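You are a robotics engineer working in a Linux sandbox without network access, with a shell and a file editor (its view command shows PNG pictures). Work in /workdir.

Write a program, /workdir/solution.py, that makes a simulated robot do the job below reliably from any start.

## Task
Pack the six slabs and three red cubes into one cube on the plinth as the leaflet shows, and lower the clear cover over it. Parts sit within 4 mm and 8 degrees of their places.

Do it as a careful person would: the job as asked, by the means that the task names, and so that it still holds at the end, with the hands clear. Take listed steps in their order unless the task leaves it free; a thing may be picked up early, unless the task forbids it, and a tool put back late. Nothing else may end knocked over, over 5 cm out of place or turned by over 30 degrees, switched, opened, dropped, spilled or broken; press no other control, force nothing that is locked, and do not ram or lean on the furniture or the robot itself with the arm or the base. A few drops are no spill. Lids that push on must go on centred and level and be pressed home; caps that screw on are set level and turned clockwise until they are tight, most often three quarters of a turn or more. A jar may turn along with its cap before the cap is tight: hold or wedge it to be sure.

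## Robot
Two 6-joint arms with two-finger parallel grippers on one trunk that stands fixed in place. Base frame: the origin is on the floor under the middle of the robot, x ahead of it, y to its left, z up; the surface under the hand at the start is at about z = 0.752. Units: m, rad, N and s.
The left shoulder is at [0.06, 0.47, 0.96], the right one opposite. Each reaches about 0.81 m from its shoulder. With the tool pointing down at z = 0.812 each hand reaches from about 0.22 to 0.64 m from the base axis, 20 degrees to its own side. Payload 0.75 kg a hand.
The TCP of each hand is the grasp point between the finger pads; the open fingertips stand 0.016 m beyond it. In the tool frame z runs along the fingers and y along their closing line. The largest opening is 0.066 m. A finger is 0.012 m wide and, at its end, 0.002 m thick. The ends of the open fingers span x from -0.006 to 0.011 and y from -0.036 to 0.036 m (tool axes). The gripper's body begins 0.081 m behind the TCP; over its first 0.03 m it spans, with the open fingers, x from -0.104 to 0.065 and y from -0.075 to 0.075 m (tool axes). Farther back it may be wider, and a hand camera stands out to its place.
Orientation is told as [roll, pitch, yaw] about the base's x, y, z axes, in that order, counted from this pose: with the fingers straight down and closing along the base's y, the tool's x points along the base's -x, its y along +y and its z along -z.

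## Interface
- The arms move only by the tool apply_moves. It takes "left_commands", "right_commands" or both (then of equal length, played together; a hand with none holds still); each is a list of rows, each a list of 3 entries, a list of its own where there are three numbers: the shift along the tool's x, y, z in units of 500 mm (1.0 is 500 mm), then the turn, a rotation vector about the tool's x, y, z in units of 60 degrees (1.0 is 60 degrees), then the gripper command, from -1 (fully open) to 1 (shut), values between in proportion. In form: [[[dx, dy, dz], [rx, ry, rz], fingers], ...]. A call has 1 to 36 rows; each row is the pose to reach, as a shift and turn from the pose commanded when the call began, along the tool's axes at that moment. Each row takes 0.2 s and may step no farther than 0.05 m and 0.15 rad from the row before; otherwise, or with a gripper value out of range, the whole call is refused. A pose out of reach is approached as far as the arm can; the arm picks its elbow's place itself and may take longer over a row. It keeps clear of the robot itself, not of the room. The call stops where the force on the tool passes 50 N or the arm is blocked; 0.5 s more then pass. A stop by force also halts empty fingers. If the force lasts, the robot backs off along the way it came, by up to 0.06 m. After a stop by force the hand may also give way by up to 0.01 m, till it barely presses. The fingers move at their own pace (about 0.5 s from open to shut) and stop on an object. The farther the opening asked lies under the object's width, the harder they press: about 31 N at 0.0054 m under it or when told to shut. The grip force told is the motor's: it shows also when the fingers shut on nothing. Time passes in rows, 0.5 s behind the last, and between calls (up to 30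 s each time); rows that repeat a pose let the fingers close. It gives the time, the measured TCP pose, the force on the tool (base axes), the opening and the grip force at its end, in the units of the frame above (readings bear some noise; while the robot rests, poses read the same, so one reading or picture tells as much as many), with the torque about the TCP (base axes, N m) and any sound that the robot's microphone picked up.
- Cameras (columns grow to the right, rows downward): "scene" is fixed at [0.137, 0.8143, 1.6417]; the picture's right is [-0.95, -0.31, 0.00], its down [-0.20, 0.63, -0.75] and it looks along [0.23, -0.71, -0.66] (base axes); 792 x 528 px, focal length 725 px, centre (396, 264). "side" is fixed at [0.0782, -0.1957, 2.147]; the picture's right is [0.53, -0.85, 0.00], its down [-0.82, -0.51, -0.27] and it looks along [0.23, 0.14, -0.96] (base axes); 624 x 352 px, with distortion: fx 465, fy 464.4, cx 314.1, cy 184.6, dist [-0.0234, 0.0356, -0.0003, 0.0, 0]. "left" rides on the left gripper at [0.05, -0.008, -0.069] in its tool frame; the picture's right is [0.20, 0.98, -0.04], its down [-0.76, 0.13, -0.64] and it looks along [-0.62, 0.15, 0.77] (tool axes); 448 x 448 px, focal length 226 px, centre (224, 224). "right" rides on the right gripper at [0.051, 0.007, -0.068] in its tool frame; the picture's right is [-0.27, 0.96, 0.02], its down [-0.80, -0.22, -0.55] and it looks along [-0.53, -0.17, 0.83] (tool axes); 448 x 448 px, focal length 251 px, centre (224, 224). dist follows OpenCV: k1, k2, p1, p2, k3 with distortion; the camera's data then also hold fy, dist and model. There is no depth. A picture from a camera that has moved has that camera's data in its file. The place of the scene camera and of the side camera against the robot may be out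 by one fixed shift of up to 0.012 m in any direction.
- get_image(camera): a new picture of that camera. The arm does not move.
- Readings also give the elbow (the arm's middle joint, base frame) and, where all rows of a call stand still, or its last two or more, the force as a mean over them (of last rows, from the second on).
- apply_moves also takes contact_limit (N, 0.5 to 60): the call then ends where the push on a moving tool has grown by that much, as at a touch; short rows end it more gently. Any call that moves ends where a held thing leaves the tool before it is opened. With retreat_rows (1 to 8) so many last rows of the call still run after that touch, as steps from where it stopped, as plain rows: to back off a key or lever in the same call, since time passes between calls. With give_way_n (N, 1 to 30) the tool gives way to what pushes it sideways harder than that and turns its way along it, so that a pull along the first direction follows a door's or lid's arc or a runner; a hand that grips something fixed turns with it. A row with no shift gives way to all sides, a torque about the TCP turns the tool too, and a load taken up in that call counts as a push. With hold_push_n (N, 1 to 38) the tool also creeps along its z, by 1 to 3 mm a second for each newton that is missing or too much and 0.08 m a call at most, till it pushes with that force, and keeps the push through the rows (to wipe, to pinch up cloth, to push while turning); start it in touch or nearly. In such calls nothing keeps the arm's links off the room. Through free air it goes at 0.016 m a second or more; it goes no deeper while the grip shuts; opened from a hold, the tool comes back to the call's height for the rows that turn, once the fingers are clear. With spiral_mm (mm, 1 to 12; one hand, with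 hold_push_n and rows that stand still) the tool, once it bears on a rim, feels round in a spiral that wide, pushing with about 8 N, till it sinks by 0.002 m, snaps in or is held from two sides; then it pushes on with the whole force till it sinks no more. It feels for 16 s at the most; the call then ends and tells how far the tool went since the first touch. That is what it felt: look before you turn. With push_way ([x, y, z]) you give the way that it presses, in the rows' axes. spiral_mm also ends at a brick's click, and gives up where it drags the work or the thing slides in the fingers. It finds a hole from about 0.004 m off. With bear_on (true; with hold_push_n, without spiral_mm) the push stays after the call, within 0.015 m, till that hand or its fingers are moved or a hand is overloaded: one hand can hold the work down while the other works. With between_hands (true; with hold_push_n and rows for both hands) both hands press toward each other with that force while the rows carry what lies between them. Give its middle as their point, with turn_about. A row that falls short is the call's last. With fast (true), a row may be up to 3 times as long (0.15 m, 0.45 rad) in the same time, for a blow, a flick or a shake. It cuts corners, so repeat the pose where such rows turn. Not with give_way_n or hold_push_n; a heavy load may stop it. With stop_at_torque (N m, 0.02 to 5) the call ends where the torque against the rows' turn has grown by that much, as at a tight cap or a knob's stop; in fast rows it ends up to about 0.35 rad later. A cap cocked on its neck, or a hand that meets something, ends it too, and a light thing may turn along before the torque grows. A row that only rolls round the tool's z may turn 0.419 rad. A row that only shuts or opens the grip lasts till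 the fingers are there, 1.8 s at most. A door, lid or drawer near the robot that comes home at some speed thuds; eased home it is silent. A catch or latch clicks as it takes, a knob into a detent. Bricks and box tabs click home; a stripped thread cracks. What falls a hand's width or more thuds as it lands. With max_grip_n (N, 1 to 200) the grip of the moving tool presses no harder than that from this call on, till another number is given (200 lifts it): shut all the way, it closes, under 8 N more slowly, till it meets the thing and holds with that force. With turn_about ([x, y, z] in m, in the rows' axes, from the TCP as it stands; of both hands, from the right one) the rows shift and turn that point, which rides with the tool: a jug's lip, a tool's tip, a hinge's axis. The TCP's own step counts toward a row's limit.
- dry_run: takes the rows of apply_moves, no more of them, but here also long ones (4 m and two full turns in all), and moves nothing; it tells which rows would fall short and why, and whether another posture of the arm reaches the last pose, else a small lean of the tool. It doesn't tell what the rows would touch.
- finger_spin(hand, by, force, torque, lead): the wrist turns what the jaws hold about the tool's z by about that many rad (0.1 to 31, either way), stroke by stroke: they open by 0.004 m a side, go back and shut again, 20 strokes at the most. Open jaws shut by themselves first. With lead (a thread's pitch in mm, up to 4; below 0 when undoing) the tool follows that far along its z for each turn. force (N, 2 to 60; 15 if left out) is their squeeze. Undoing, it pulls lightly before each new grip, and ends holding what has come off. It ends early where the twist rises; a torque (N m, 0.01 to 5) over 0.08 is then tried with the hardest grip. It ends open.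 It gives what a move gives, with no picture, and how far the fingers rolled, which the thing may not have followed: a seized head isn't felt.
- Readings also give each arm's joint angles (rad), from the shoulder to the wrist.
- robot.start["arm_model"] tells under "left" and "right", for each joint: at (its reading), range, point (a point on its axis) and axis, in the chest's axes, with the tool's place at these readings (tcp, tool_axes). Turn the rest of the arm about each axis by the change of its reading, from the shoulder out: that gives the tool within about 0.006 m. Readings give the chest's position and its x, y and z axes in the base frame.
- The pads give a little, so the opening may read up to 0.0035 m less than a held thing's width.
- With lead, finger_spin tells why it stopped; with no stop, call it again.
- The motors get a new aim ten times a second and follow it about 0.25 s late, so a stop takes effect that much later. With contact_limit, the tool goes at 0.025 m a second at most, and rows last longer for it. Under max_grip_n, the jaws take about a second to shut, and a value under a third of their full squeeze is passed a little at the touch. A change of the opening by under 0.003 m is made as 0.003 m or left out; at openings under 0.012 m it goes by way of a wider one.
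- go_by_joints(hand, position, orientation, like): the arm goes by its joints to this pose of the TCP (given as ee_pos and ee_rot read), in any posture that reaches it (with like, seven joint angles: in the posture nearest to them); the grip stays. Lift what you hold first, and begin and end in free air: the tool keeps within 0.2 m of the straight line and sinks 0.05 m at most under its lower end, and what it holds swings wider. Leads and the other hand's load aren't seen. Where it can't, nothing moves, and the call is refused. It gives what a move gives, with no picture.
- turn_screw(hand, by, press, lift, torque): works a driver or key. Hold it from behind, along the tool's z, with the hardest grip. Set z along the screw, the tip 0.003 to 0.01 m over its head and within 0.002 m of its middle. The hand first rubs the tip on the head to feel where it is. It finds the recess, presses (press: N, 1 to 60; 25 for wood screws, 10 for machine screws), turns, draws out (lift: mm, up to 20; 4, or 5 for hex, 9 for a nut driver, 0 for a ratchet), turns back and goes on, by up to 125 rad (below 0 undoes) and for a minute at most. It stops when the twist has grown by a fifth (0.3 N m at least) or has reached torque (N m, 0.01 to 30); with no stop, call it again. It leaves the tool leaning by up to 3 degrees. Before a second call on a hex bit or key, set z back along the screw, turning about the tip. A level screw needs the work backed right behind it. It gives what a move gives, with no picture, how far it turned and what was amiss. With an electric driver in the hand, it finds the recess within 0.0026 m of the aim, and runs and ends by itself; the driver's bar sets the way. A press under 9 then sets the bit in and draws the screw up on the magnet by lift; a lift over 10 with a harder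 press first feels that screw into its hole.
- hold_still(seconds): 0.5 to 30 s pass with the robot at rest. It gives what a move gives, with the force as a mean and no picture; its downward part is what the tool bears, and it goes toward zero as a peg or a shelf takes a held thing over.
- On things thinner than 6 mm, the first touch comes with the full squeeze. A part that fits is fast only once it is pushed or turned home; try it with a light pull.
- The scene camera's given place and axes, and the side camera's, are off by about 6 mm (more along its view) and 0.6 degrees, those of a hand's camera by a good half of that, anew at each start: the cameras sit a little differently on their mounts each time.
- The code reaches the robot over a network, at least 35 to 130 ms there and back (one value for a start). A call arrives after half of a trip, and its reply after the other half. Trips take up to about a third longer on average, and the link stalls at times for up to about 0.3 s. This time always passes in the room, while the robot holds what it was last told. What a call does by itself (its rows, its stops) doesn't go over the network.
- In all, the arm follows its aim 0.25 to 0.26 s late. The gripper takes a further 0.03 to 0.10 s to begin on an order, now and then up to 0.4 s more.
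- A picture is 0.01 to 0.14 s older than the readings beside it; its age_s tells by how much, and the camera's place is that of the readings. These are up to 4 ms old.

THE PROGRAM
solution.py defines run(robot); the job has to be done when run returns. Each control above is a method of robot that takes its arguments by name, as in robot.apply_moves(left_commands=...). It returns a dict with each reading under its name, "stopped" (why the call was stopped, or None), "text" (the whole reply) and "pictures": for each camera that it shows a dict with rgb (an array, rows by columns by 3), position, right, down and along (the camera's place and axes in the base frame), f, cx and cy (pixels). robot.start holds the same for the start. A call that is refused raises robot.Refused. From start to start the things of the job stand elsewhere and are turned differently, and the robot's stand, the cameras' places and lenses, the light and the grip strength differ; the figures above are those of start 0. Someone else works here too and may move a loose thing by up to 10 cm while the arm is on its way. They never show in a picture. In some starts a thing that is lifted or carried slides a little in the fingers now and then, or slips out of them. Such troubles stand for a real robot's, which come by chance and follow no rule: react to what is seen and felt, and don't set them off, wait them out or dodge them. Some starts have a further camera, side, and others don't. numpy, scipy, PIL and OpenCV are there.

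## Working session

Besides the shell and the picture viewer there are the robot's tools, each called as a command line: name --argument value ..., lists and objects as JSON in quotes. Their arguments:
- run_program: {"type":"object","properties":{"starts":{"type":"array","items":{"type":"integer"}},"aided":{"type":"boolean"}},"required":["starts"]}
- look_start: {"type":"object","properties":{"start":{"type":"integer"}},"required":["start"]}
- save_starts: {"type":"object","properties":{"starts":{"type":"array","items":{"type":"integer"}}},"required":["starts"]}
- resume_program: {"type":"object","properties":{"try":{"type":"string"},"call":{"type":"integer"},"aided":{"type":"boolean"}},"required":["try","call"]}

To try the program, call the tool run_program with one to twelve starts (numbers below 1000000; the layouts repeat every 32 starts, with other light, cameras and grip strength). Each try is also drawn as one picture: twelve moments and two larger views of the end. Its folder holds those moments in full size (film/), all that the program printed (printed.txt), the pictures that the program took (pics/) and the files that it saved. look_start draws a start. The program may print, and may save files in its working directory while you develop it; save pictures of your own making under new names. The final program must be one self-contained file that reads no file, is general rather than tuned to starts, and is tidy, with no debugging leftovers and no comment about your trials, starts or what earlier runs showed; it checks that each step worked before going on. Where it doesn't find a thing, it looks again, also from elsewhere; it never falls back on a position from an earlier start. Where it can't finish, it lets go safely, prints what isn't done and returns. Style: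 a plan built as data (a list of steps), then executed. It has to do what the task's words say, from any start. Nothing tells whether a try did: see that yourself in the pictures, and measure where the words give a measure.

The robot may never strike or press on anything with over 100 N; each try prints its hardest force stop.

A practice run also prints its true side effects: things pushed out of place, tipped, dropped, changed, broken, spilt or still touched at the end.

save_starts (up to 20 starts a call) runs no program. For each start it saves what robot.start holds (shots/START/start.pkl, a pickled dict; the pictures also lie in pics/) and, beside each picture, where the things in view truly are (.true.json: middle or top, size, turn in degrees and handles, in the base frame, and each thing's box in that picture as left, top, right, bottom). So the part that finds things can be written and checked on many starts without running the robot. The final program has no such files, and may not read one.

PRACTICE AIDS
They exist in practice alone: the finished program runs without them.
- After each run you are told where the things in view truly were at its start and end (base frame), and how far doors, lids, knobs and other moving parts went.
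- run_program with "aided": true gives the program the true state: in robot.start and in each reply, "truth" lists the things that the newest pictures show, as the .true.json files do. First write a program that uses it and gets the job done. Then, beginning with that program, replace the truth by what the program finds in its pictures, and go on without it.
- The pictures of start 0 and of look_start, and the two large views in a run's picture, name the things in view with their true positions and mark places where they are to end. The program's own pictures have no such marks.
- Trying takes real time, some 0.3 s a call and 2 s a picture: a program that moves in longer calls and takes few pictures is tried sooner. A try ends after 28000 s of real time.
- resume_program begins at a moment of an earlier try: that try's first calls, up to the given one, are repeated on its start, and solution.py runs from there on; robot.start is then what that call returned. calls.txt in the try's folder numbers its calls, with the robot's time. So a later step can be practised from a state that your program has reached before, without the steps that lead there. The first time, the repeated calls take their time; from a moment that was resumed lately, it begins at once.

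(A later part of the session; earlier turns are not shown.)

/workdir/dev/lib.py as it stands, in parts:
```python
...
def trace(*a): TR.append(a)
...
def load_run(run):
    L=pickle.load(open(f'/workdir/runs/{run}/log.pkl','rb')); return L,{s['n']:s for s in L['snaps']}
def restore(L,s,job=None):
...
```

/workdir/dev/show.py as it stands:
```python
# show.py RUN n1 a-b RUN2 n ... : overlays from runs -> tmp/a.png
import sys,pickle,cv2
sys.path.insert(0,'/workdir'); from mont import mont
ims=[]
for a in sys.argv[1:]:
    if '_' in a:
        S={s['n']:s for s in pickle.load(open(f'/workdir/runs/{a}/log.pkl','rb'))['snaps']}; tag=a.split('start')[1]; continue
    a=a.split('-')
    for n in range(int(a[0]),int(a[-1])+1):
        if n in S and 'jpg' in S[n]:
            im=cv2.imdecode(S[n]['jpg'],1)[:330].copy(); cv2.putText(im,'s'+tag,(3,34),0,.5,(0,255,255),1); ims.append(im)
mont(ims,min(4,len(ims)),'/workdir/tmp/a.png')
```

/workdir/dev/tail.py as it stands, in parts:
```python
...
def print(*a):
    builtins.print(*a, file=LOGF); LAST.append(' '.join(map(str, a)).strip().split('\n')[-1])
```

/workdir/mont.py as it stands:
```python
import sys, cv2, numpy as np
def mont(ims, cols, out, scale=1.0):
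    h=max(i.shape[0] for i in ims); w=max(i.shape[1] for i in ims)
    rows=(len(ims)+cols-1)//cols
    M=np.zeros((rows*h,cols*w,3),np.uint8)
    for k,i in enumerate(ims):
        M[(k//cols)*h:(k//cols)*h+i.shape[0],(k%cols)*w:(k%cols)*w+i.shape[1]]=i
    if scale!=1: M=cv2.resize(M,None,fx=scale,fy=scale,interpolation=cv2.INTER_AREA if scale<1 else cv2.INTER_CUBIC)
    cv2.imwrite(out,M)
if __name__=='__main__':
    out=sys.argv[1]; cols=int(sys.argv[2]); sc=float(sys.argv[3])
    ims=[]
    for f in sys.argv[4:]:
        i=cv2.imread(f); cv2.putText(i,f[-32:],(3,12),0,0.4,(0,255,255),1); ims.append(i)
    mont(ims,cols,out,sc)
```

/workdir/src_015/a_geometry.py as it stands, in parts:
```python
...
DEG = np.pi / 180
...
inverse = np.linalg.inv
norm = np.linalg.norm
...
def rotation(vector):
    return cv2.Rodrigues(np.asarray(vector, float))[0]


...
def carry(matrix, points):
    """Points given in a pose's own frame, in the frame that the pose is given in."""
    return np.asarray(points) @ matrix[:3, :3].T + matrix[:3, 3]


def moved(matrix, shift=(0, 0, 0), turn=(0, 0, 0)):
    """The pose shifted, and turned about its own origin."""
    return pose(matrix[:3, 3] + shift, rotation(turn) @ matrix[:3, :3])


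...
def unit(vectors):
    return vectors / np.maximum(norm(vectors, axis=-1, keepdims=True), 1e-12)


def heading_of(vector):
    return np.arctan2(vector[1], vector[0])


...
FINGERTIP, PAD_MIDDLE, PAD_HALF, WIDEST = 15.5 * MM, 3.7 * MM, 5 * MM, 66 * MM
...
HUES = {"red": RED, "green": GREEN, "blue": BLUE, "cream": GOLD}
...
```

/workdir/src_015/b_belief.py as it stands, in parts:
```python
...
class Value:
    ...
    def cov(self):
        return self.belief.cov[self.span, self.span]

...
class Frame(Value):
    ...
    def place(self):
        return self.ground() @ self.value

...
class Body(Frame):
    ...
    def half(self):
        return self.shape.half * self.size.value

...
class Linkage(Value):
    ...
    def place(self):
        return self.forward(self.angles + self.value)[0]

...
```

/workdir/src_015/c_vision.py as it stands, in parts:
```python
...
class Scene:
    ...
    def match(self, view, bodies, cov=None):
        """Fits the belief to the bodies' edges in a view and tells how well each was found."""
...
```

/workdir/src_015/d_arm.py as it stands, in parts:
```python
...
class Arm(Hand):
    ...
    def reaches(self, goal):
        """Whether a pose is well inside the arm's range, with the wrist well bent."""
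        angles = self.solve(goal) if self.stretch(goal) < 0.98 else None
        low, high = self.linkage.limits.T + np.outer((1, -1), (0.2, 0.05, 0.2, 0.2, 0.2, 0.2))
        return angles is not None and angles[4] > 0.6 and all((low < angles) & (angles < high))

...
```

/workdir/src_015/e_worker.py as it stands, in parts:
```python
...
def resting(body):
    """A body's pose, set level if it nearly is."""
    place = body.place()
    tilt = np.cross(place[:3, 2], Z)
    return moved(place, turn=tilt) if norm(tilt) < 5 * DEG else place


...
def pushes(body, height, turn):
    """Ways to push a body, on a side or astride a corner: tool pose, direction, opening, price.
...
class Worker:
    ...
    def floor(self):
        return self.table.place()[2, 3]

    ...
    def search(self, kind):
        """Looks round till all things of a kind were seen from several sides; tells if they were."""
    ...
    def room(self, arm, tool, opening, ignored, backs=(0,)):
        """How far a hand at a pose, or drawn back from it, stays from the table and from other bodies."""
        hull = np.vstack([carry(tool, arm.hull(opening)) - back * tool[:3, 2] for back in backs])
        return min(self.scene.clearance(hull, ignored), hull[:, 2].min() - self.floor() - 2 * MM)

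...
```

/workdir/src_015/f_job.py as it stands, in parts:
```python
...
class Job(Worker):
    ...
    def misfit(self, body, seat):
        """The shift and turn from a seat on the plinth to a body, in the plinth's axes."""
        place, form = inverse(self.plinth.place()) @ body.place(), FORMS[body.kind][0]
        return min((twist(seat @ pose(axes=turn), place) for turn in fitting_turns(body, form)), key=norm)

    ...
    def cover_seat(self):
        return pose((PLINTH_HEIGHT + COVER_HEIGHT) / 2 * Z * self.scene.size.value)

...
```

View /workdir/tmp/a.png

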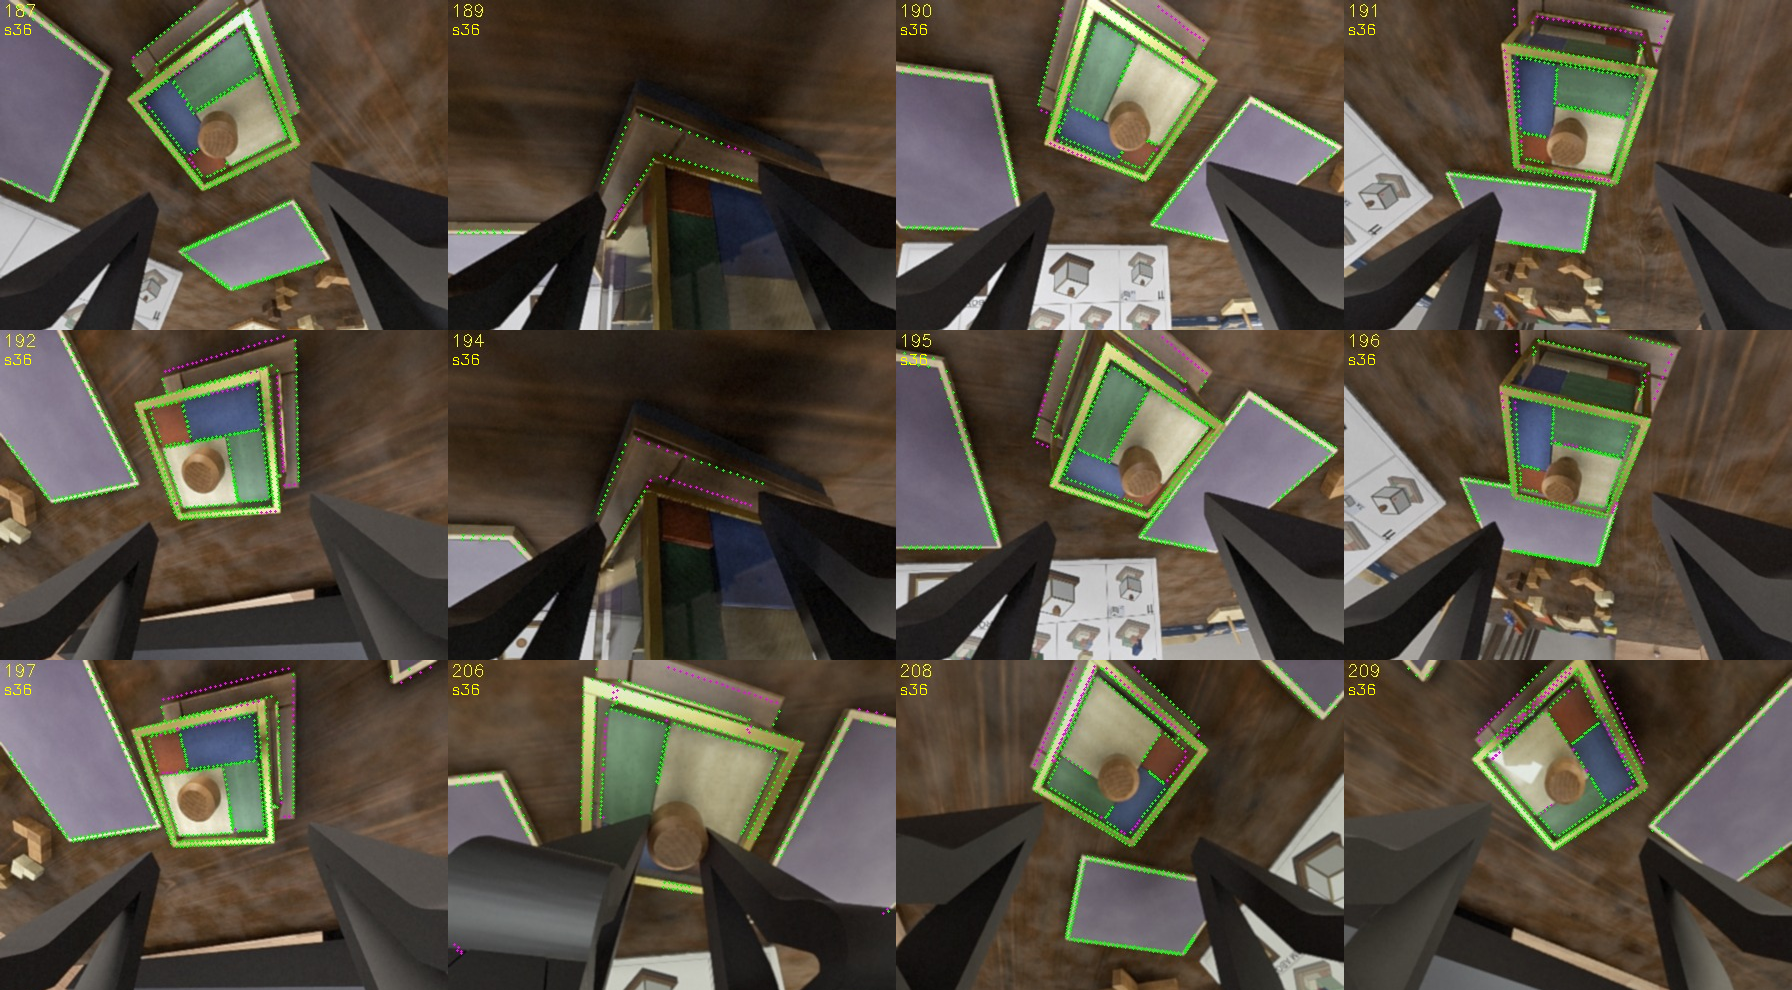

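View /workdir/runs/015_start36/film.png

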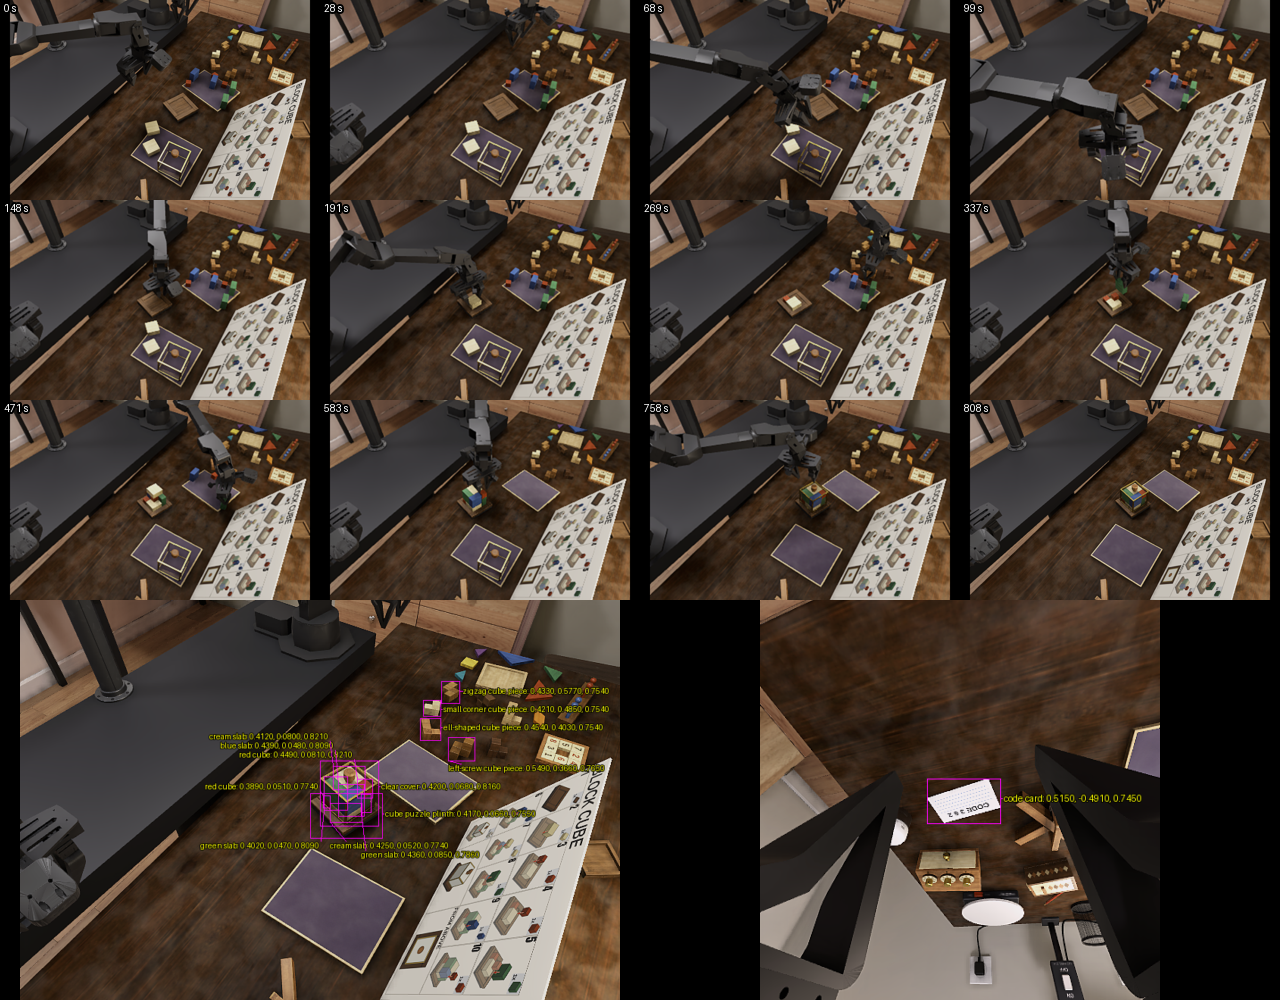

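```bash
cd /workdir/dev && export OPENBLAS_NUM_THREADS=1 && cat > t_pushes.py <<'E'
from lib import *
import re
def state(T):
    p=[t for t in T if 'plinth' in t['name']]
    if not p: return None
    p=p[0]; R=rotation(p['yaw']*DEG*Z); c=np.array(p['centre'])
    parts=[t for t in T if t['name'].split()[0] in HUES and ('slab' in t['name'] or t['name']=='red cube') and norm((t['centre']-c)[:2])<.06]
    up=[t for t in parts if t['centre'][2]-c[2]>.0495]; cov=[t for t in T if 'cover' in t['name']]
    if len(up)!=4 or not cov: return None
    d=np.array([(t['centre']-c)@R for t in up]); k=p['size'][0]/.11; u=.012*k
    return c,p['yaw'],R,(d-np.round(d/u)*u).mean(0),(cov[0]['centre']-c)@R
for run in sys.argv[1:]:
    L,S=load_run(run); n=0; ev=[]
    for l in open(f'../runs/{run}/trace.txt'):
        m=re.match(r'\s+#(\d+)',l)
        if m: n=int(m[1])
        if 'shove' in l and ' cover ' in l: ev.append([n,l.split()[1],0,None,np.array(list(map(float,re.search(r'\[(.*?)\]',l)[1].split())))])
        if ev and ev[-1][3] is None:
            if 'stopped stopped' in l: ev[-1][2]+=1
            if 'SEEN' in l: ev[-1][3]=n
    for a,side,stops,b,sh in ev:
        if b is None: continue
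        s0=next((s for s in (state(S[i]['truth'] or []) for i in (a,a-1,a+1,a-2)) if s),None); s1=next((s for s in (state(S[i]['truth'] or []) for i in (b,b-1,b-2)) if s),None)
        if not s0 or not s1: continue
        j=restore(L,S[b-3]); T=j.arm.tool.place(); ang=abs((np.degrees(heading_of(T[:3,1]))-s0[1]+45)%90-45)
        mv=s1[0]-s0[0]; f=unit(sh*(X+Y)); fl=f@s0[2]; sd=np.cross(Z,fl)
        tip=carry(inverse(j.plinth.place())@T,FINGERTIP*Z)[2]-j.plinth.half()[2]
        print(run[2:],'#%d'%a,side[0],'corner' if ang>25 else 'side  ','stops',stops,'tip %.0f'%(tip*1e3),'want %.0f got %.0f/%.0f'%(norm(sh),mv@f*1e3,mv@np.cross(Z,f)*1e3),'yaw %+.0f'%((s1[1]-s0[1]+180)%360-180),'parts %.1f -> %.1f (side %.1f)'%(s0[3]@fl*1e3,s1[3]@fl*1e3,s1[3]@sd*1e3),'cover %.1f/%.1f'%(s1[4]@fl*1e3,s1[4]@sd*1e3))
E
python3 t_pushes.py $(cd ../runs; ls -d 014* 015*)
```

```text
4_start32 #236 r side   stops 0 tip 12 want 60 got 57/-5 yaw +0 parts 0.9 -> 0.9 (side 0.0) cover 3.0/-1.0
4_start32 #242 r side   stops 0 tip 10 want 42 got 33/-7 yaw +5 parts 0.9 -> 1.1 (side -0.2) cover 2.7/-1.7
4_start34 #204 r side   stops 0 tip 9 want 31 got 22/0 yaw +0 parts -0.2 -> 0.8 (side 0.2) cover 2.9/0.6
4_start37 #218 r side   stops 0 tip 11 want 60 got 46/1 yaw +0 parts -0.5 -> 1.2 (side -0.0) cover 3.1/-0.3
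4_start37 #222 r side   stops 0 tip 8 want 60 got 52/-0 yaw +0 parts 1.2 -> 0.5 (side 0.8) cover 2.0/0.4
4_start37 #226 r side   stops 0 tip 9 want 36 got 26/-1 yaw +0 parts 0.6 -> 0.9 (side 0.1) cover 3.1/-0.5
4_start38 #174 l corner stops 0 tip 10 want 60 got 52/-1 yaw +0 parts 1.0 -> 1.3 (side -0.9) cover 3.9/-1.2
4_start38 #178 l corner stops 0 tip 11 want 52 got 48/-1 yaw +2 parts 1.2 -> 1.2 (side -0.1) cover 3.6/-0.2
4_start39 #218 r side   stops 0 tip 12 want 60 got 38/10 yaw +1 parts -0.1 -> 0.5 (side 0.5) cover 3.1/0.7
4_start39 #222 r side   stops 0 tip 9 want 54 got 34/12 yaw +1 parts 0.5 -> 0.7 (side 0.2) cover 3.0/-0.1
4_start39 #226 r side   stops 0 tip 8 want 25 got 4/3 yaw +0 parts 0.7 -> 0.4 (side 0.3) cover 2.9/0.7
4_start40 #208 r side   stops 0 tip 12 want 60 got 55/4 yaw +1 parts -0.9 -> 0.3 (side -1.4) cover 2.3/-2.8
4_start40 #212 r side   stops 0 tip 8 want 60 got 55/8 yaw +1 parts 0.5 -> 0.7 (side -1.2) cover 2.3/-1.6
4_start40 #217 r side   stops 0 tip 20 want 20 got 16/3 yaw +0 parts 0.8 -> 1.5 (side -0.9) cover 3.8/-1.9
4_start40 #221 r side   stops 0 tip 8 want 25 got 21/4 yaw +0 parts 1.5 -> 0.6 (side -0.7) cover 2.4/-1.5
4_start41 #203 r corner stops 0 tip 12 want 60 got 48/4 yaw +2 parts 0.6 -> 3.7 (side -0.3) cover 3.4/-1.3
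4_start41 #208 r side   stops 0 tip 13 want 60 got 48/17 yaw -8 parts 3.7 -> 1.9 (side -1.4) cover 4.0/-1.5
4_start41 #213 r side   stops 0 tip 9 want 43 got 21/13 yaw -9 parts 2.2 -> 2.2 (side -1.2) cover 3.5/-0.8
4_start41 #217 l corner stops 1 tip 11 want 25 got 23/-2 yaw +0 parts 2.3 -> 1.2 (side -0.1) cover 3.5/-0.7
4_start43 #201 r corner stops 1 tip 10 want 60 got 55/3 yaw +0 parts 0.8 -> 1.5 (side -0.1) cover -0.2/-1.4
4_start43 #205 r side   stops 0 tip 7 want 60 got 44/-1 yaw +21 parts 1.2 -> 0.8 (side -0.1) cover 2.4/-1.8
4_start43 #212 r side   stops 0 tip 11 want 60 got 53/5 yaw +0 parts 0.8 -> 1.4 (side 0.6) cover 2.9/-0.7
4_start44 #234 r side   stops 0 tip 11 want 47 got 16/12 yaw -8 parts 0.3 -> 1.5 (side -0.7) cover 2.8/0.1
4_start44 #238 r side   stops 0 tip 7 want 30 got 3/4 yaw -3 parts 1.6 -> 2.4 (side -0.6) cover 2.8/0.5
4_start44 #244 l side   stops 0 tip 9 want 27 got 3/-3 yaw +2 parts 2.5 -> 2.1 (side 0.0) cover 3.1/-0.6
4_start44 #248 l side   stops 0 tip 10 want 27 got 5/-6 yaw +3 parts 2.1 -> 1.5 (side 1.4) cover 2.7/0.8
4_start44 #252 l side   stops 0 tip 10 want 25 got 7/7 yaw -6 parts 1.8 -> 1.9 (side -0.8) cover 3.6/-0.3
4_start45 #211 l side   stops 0 tip 23 want 20 got 14/-1 yaw +0 parts 1.5 -> 1.0 (side 1.0) cover 3.2/0.2
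4_start45 #215 r side   stops 0 tip 11 want 60 got 51/4 yaw +1 parts 1.3 -> 0.8 (side -0.7) cover 3.2/-1.7
4_start45 #219 r side   stops 0 tip 12 want 60 got 44/14 yaw -10 parts 0.8 -> 1.6 (side -1.1) cover 3.8/-1.9
4_start45 #224 r side   stops 0 tip 11 want 60 got 50/7 yaw +0 parts 1.6 -> 1.4 (side -0.6) cover 3.8/-1.9
4_start45 #228 l corner stops 1 tip 11 want 27 got 21/-5 yaw +0 parts 1.5 -> 0.8 (side 0.9) cover 0.9/2.7
5_start35 #203 r corner stops 0 tip 12 want 55 got 42/-3 yaw -3 parts 0.6 -> 1.3 (side 1.0) cover 4.3/1.3
5_start36 #187 r corner stops 1 tip 9 want 60 got 43/9 yaw +1 parts -0.9 -> 1.2 (side -2.4) cover -0.5/-3.1
5_start36 #192 r corner stops 1 tip 12 want 46 got 32/7 yaw -1 parts 1.4 -> 2.5 (side -1.8) cover 1.5/-1.7
5_start42 #285 l side   stops 0 tip 38 want 15 got 14/-4 yaw -2 parts 0.7 -> 1.2 (side -0.5) cover 2.8/-0.5
5_start42 #289 l side   stops 0 tip 38 want 15 got 11/-2 yaw +0 parts 1.2 -> 1.1 (side -1.0) cover 3.2/-1.6
5_start42 #293 l corner stops 0 tip 37 want 15 got 8/-3 yaw -1 parts 0.9 -> 0.2 (side -1.1) cover 1.6/-1.6
5_start42 #297 l side   stops 0 tip 38 want 15 got 8/-2 yaw +4 parts 0.4 -> 0.8 (side -0.8) cover 2.6/-1.1
5_start42 #301 l side   stops 0 tip 37 want 15 got 11/-5 yaw -1 parts 0.7 -> 0.3 (side -0.5) cover 1.6/-1.6
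5_start46 #171 r corner stops 0 tip 12 want 36 got 21/5 yaw +4 parts -0.5 -> -0.0 (side 2.6) cover 1.7/2.7
5_start47 #201 r corner stops 0 tip 11 want 60 got 0/0 yaw +0 parts -0.2 -> -0.2 (side -0.8) cover 208.8/-182.5
5_start47 #205 r side   stops 0 tip 9 want 60 got 0/0 yaw +0 parts -0.2 -> -0.2 (side -0.8) cover 213.3/-177.2
5_start47 #209 l corner stops 0 tip 21 want 20 got 101/47 yaw -2 parts 0.1 -> 2.0 (side -0.9) cover 4.1/0.6
5_start47 #213 l corner stops 0 tip 12 want 36 got 34/-4 yaw +1 parts 1.7 -> 1.4 (side -1.0) cover 4.3/-1.4
5_start66 #188 l corner stops 1 tip 10 want 34 got 21/4 yaw +3 parts -0.7 -> 0.9 (side -0.8) cover 2.2/0.6
5_start69 #190 l side   stops 0 tip 10 want 60 got 43/1 yaw -9 parts 0.2 -> 1.1 (side -0.4) cover 3.0/-2.0
5_start69 #194 l side   stops 0 tip 10 want 60 got 40/-6 yaw -19 parts 1.1 -> 0.6 (side 0.3) cover 1.6/1.2
5_start69 #198 r side   stops 0 tip 9 want 60 got 31/-15 yaw +13 parts 0.7 -> 1.2 (side -0.5) cover 3.0/0.1
5_start69 #202 r corner stops 1 tip 10 want 36 got 27/5 yaw +1 parts 1.0 -> 3.0 (side -1.0) cover 0.8/-1.2
5_start71 #256 r side   stops 0 tip 9 want 60 got 42/10 yaw +3 parts -1.9 -> 1.3 (side -0.7) cover 3.9/-1.4
5_start71 #262 r side   stops 0 tip 8 want 54 got 37/13 yaw +0 parts 1.3 -> 1.6 (side -0.5) cover 4.0/-2.0
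5_start75 #193 l corner stops 0 tip 7 want 57 got 42/3 yaw +7 parts -0.2 -> 2.6 (side -1.6) cover 3.1/0.4
5_start75 #197 l side   stops 0 tip 9 want 60 got 49/-6 yaw -5 parts 2.9 -> 1.8 (side 0.3) cover 3.3/1.5
5_start75 #201 l side   stops 0 tip 9 want 60 got 44/-13 yaw +5 parts 1.9 -> 1.3 (side 0.4) cover 2.6/1.0
5_start75 #205 r corner stops 1 tip 9 want 25 got 21/1 yaw -4 parts 1.4 -> 1.4 (side 0.5) cover 4.2/0.3
5_start77 #224 r side   stops 0 tip 23 want 20 got 0/0 yaw +0 parts 0.0 -> 0.0 (side 0.2) cover 277.4/-162.3
5_start77 #228 l side   stops 0 tip 12 want 60 got 0/0 yaw +0 parts 0.0 -> 0.0 (side 0.2) cover 278.8/-159.8
5_start77 #232 l side   stops 0 tip 37 want 15 got 0/0 yaw +0 parts 0.0 -> 0.0 (side 0.2) cover 296.6/-123.9
5_start77 #236 l side   stops 0 tip 10 want 60 got 97/18 yaw -46 parts 0.0 -> 1.0 (side -0.9) cover 2.7/0.9
5_start77 #240 l side   stops 0 tip 8 want 60 got 50/-6 yaw +4 parts -0.1 -> 1.5 (side -0.5) cover 4.0/0.5
5_start77 #244 r corner stops 1 tip 9 want 6 got 1/0 yaw +0 parts 1.4 -> 1.4 (side 0.3) cover 4.0/1.0
5_start77 #248 r corner stops 1 tip 10 want 6 got 2/1 yaw +0 parts 1.4 -> 1.4 (side 0.6) cover 4.0/1.0
5_start77 #252 r corner stops 1 tip 21 want 6 got 2/2 yaw +1 parts 1.4 -> 1.3 (side -0.0) cover 4.0/0.9
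5_start77 #256 r corner stops 1 tip 21 want 6 got 2/0 yaw +0 parts 1.3 -> 0.8 (side 0.7) cover 3.0/1.0
```

```bash
cd /workdir/dev && export OPENBLAS_NUM_THREADS=1 && cat > t_av.py <<'E'
from lib import *
for run,n in (('015_start42',286),('015_start42',298),('015_start77',225),('015_start77',233)):
    L,S=load_run(run); j=restore(L,S[n]); b=j.cover; P=resting(b); print(run,n,P[:3,3],np.degrees(heading_of(P[:3,0])),j.floor(), j.misfit(b,j.cover_seat())*1e3)
    for arm in j.arms:
        best={}
        for hold,ahead,op,cost in pushes(b,.012,0):
            d=P[:3,:3]@ahead
            if d[0]<.2 or abs(ahead[0]*ahead[1])>.1: continue
            r=P@moved(hold,-.01*ahead); t=P@hold
            best.setdefault(round(np.degrees(heading_of(d))),[]).append('%.0f:%d/%.0f/%.0f'%(np.degrees(np.arccos(-r[2,2])),arm.reaches(r),j.room(arm,r,op,[])*1e3,j.room(arm,t,op,[b])*1e3))
        print(arm.side,best)
E
python3 t_av.py; cd ..;  python3 dev/show.py 015_start77 224 227 229 231 233 235 237 239 015_start69 191 193 195 197
```

```text
015_start42 286 [0.37  0.026 0.806] -36.90229526990376 0.7465485755534343 [ 0.566 -1.743  0.714 -0.262 -9.15   5.697]
left {-37: ['25:0/9/3', '30:0/8/3', '35:0/7/3', '40:0/7/3', '15:1/6/3', '20:0/-0/3', '25:0/-3/3', '30:0/-6/2', '35:0/-7/1', '40:0/-8/0'], 53: ['25:0/10/4', '30:0/9/4', '35:0/8/4', '40:0/7/4', '15:1/6/4', '20:0/10/4', '25:0/10/4', '30:0/9/4', '35:0/8/4', '40:0/7/4']}
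right {-37: ['25:0/9/3', '30:0/8/3', '35:0/7/3', '40:0/7/3', '15:0/5/3', '20:0/-0/3', '25:0/-3/3', '30:0/-6/2', '35:0/-7/1', '40:0/-8/0'], 53: ['25:0/10/4', '30:0/9/4', '35:0/8/4', '40:0/7/4', '15:0/5/4', '20:0/9/4', '25:0/10/4', '30:0/9/4', '35:0/8/4', '40:0/7/4']}
015_start42 298 [0.397 0.002 0.806] -40.61810875438705 0.7463976709724665 [  0.495  -2.181   0.489   0.944 -34.716  -2.593]
left {-41: ['25:0/9/2', '30:0/8/2', '35:0/7/2', '40:0/7/2', '15:1/6/2', '20:0/10/2', '25:0/9/2', '30:0/8/2', '35:0/7/2', '40:0/7/2'], 49: ['25:0/10/5', '30:0/9/5', '35:0/8/5', '40:0/7/5', '15:0/6/5', '20:0/10/5', '25:0/10/5', '30:0/9/5', '35:0/8/5', '40:0/7/5']}
right {-41: ['25:0/9/2', '30:0/8/2', '35:0/7/2', '40:0/7/2', '15:0/5/2', '20:0/9/2', '25:0/9/2', '30:0/8/2', '35:0/7/2', '40:0/7/2'], 49: ['25:0/10/5', '30:0/9/5', '35:0/8/5', '40:0/7/5', '15:0/4/5', '20:0/9/5', '25:0/10/5', '30:0/9/5', '35:0/8/5', '40:0/7/5']}
015_start77 225 [ 0.327 -0.026  0.802] -167.43850711611884 0.7416765008842848 [ -1.004  -0.771   0.316 -16.242  -2.201  -1.726]
left {-77: ['25:0/9/5', '30:0/9/5', '35:0/8/5', '40:0/7/5', '15:1/3/5', '20:0/10/5', '25:0/9/5', '30:0/9/5', '35:0/8/5', '40:0/7/5'], 13: ['25:1/-4/-2', '30:1/-11/-7', '35:1/-21/-11', '40:1/-24/-14', '15:1/2/2', '20:1/-10/-10', '25:1/-22/-22', '30:1/-35/-35', '35:1/-47/-47', '40:1/-59/-49']}
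right {-77: ['25:0/9/5', '30:0/9/5', '35:0/8/5', '40:0/7/5', '15:0/1/5', '20:0/6/5', '25:0/9/5', '30:0/9/5', '35:0/8/5', '40:0/7/5'], 13: ['25:1/-12/-3', '30:1/-16/-7', '35:1/-21/-11', '40:1/-24/-14', '15:1/1/2', '20:1/-10/-10', '25:1/-22/-22', '30:1/-35/-35', '35:1/-47/-47', '40:1/-59/-49']}
015_start77 233 [ 0.383 -0.022  0.801] 170.99383736857814 0.7416724069857092 [  3.614  -0.14   -0.78   -8.93  -54.693   0.331]
left {-9: ['25:1/7/3', '30:1/6/3', '35:1/6/3', '40:1/5/3', '15:1/0/3', '20:1/8/3', '25:1/5/3', '30:1/2/3', '35:1/0/3', '40:1/-1/3']}
right {-9: ['25:1/7/3', '30:1/6/3', '35:1/6/3', '40:1/5/3', '15:1/2/3', '20:1/5/3', '25:1/5/3', '30:1/2/3', '35:1/0/3', '40:1/-1/3']}
```

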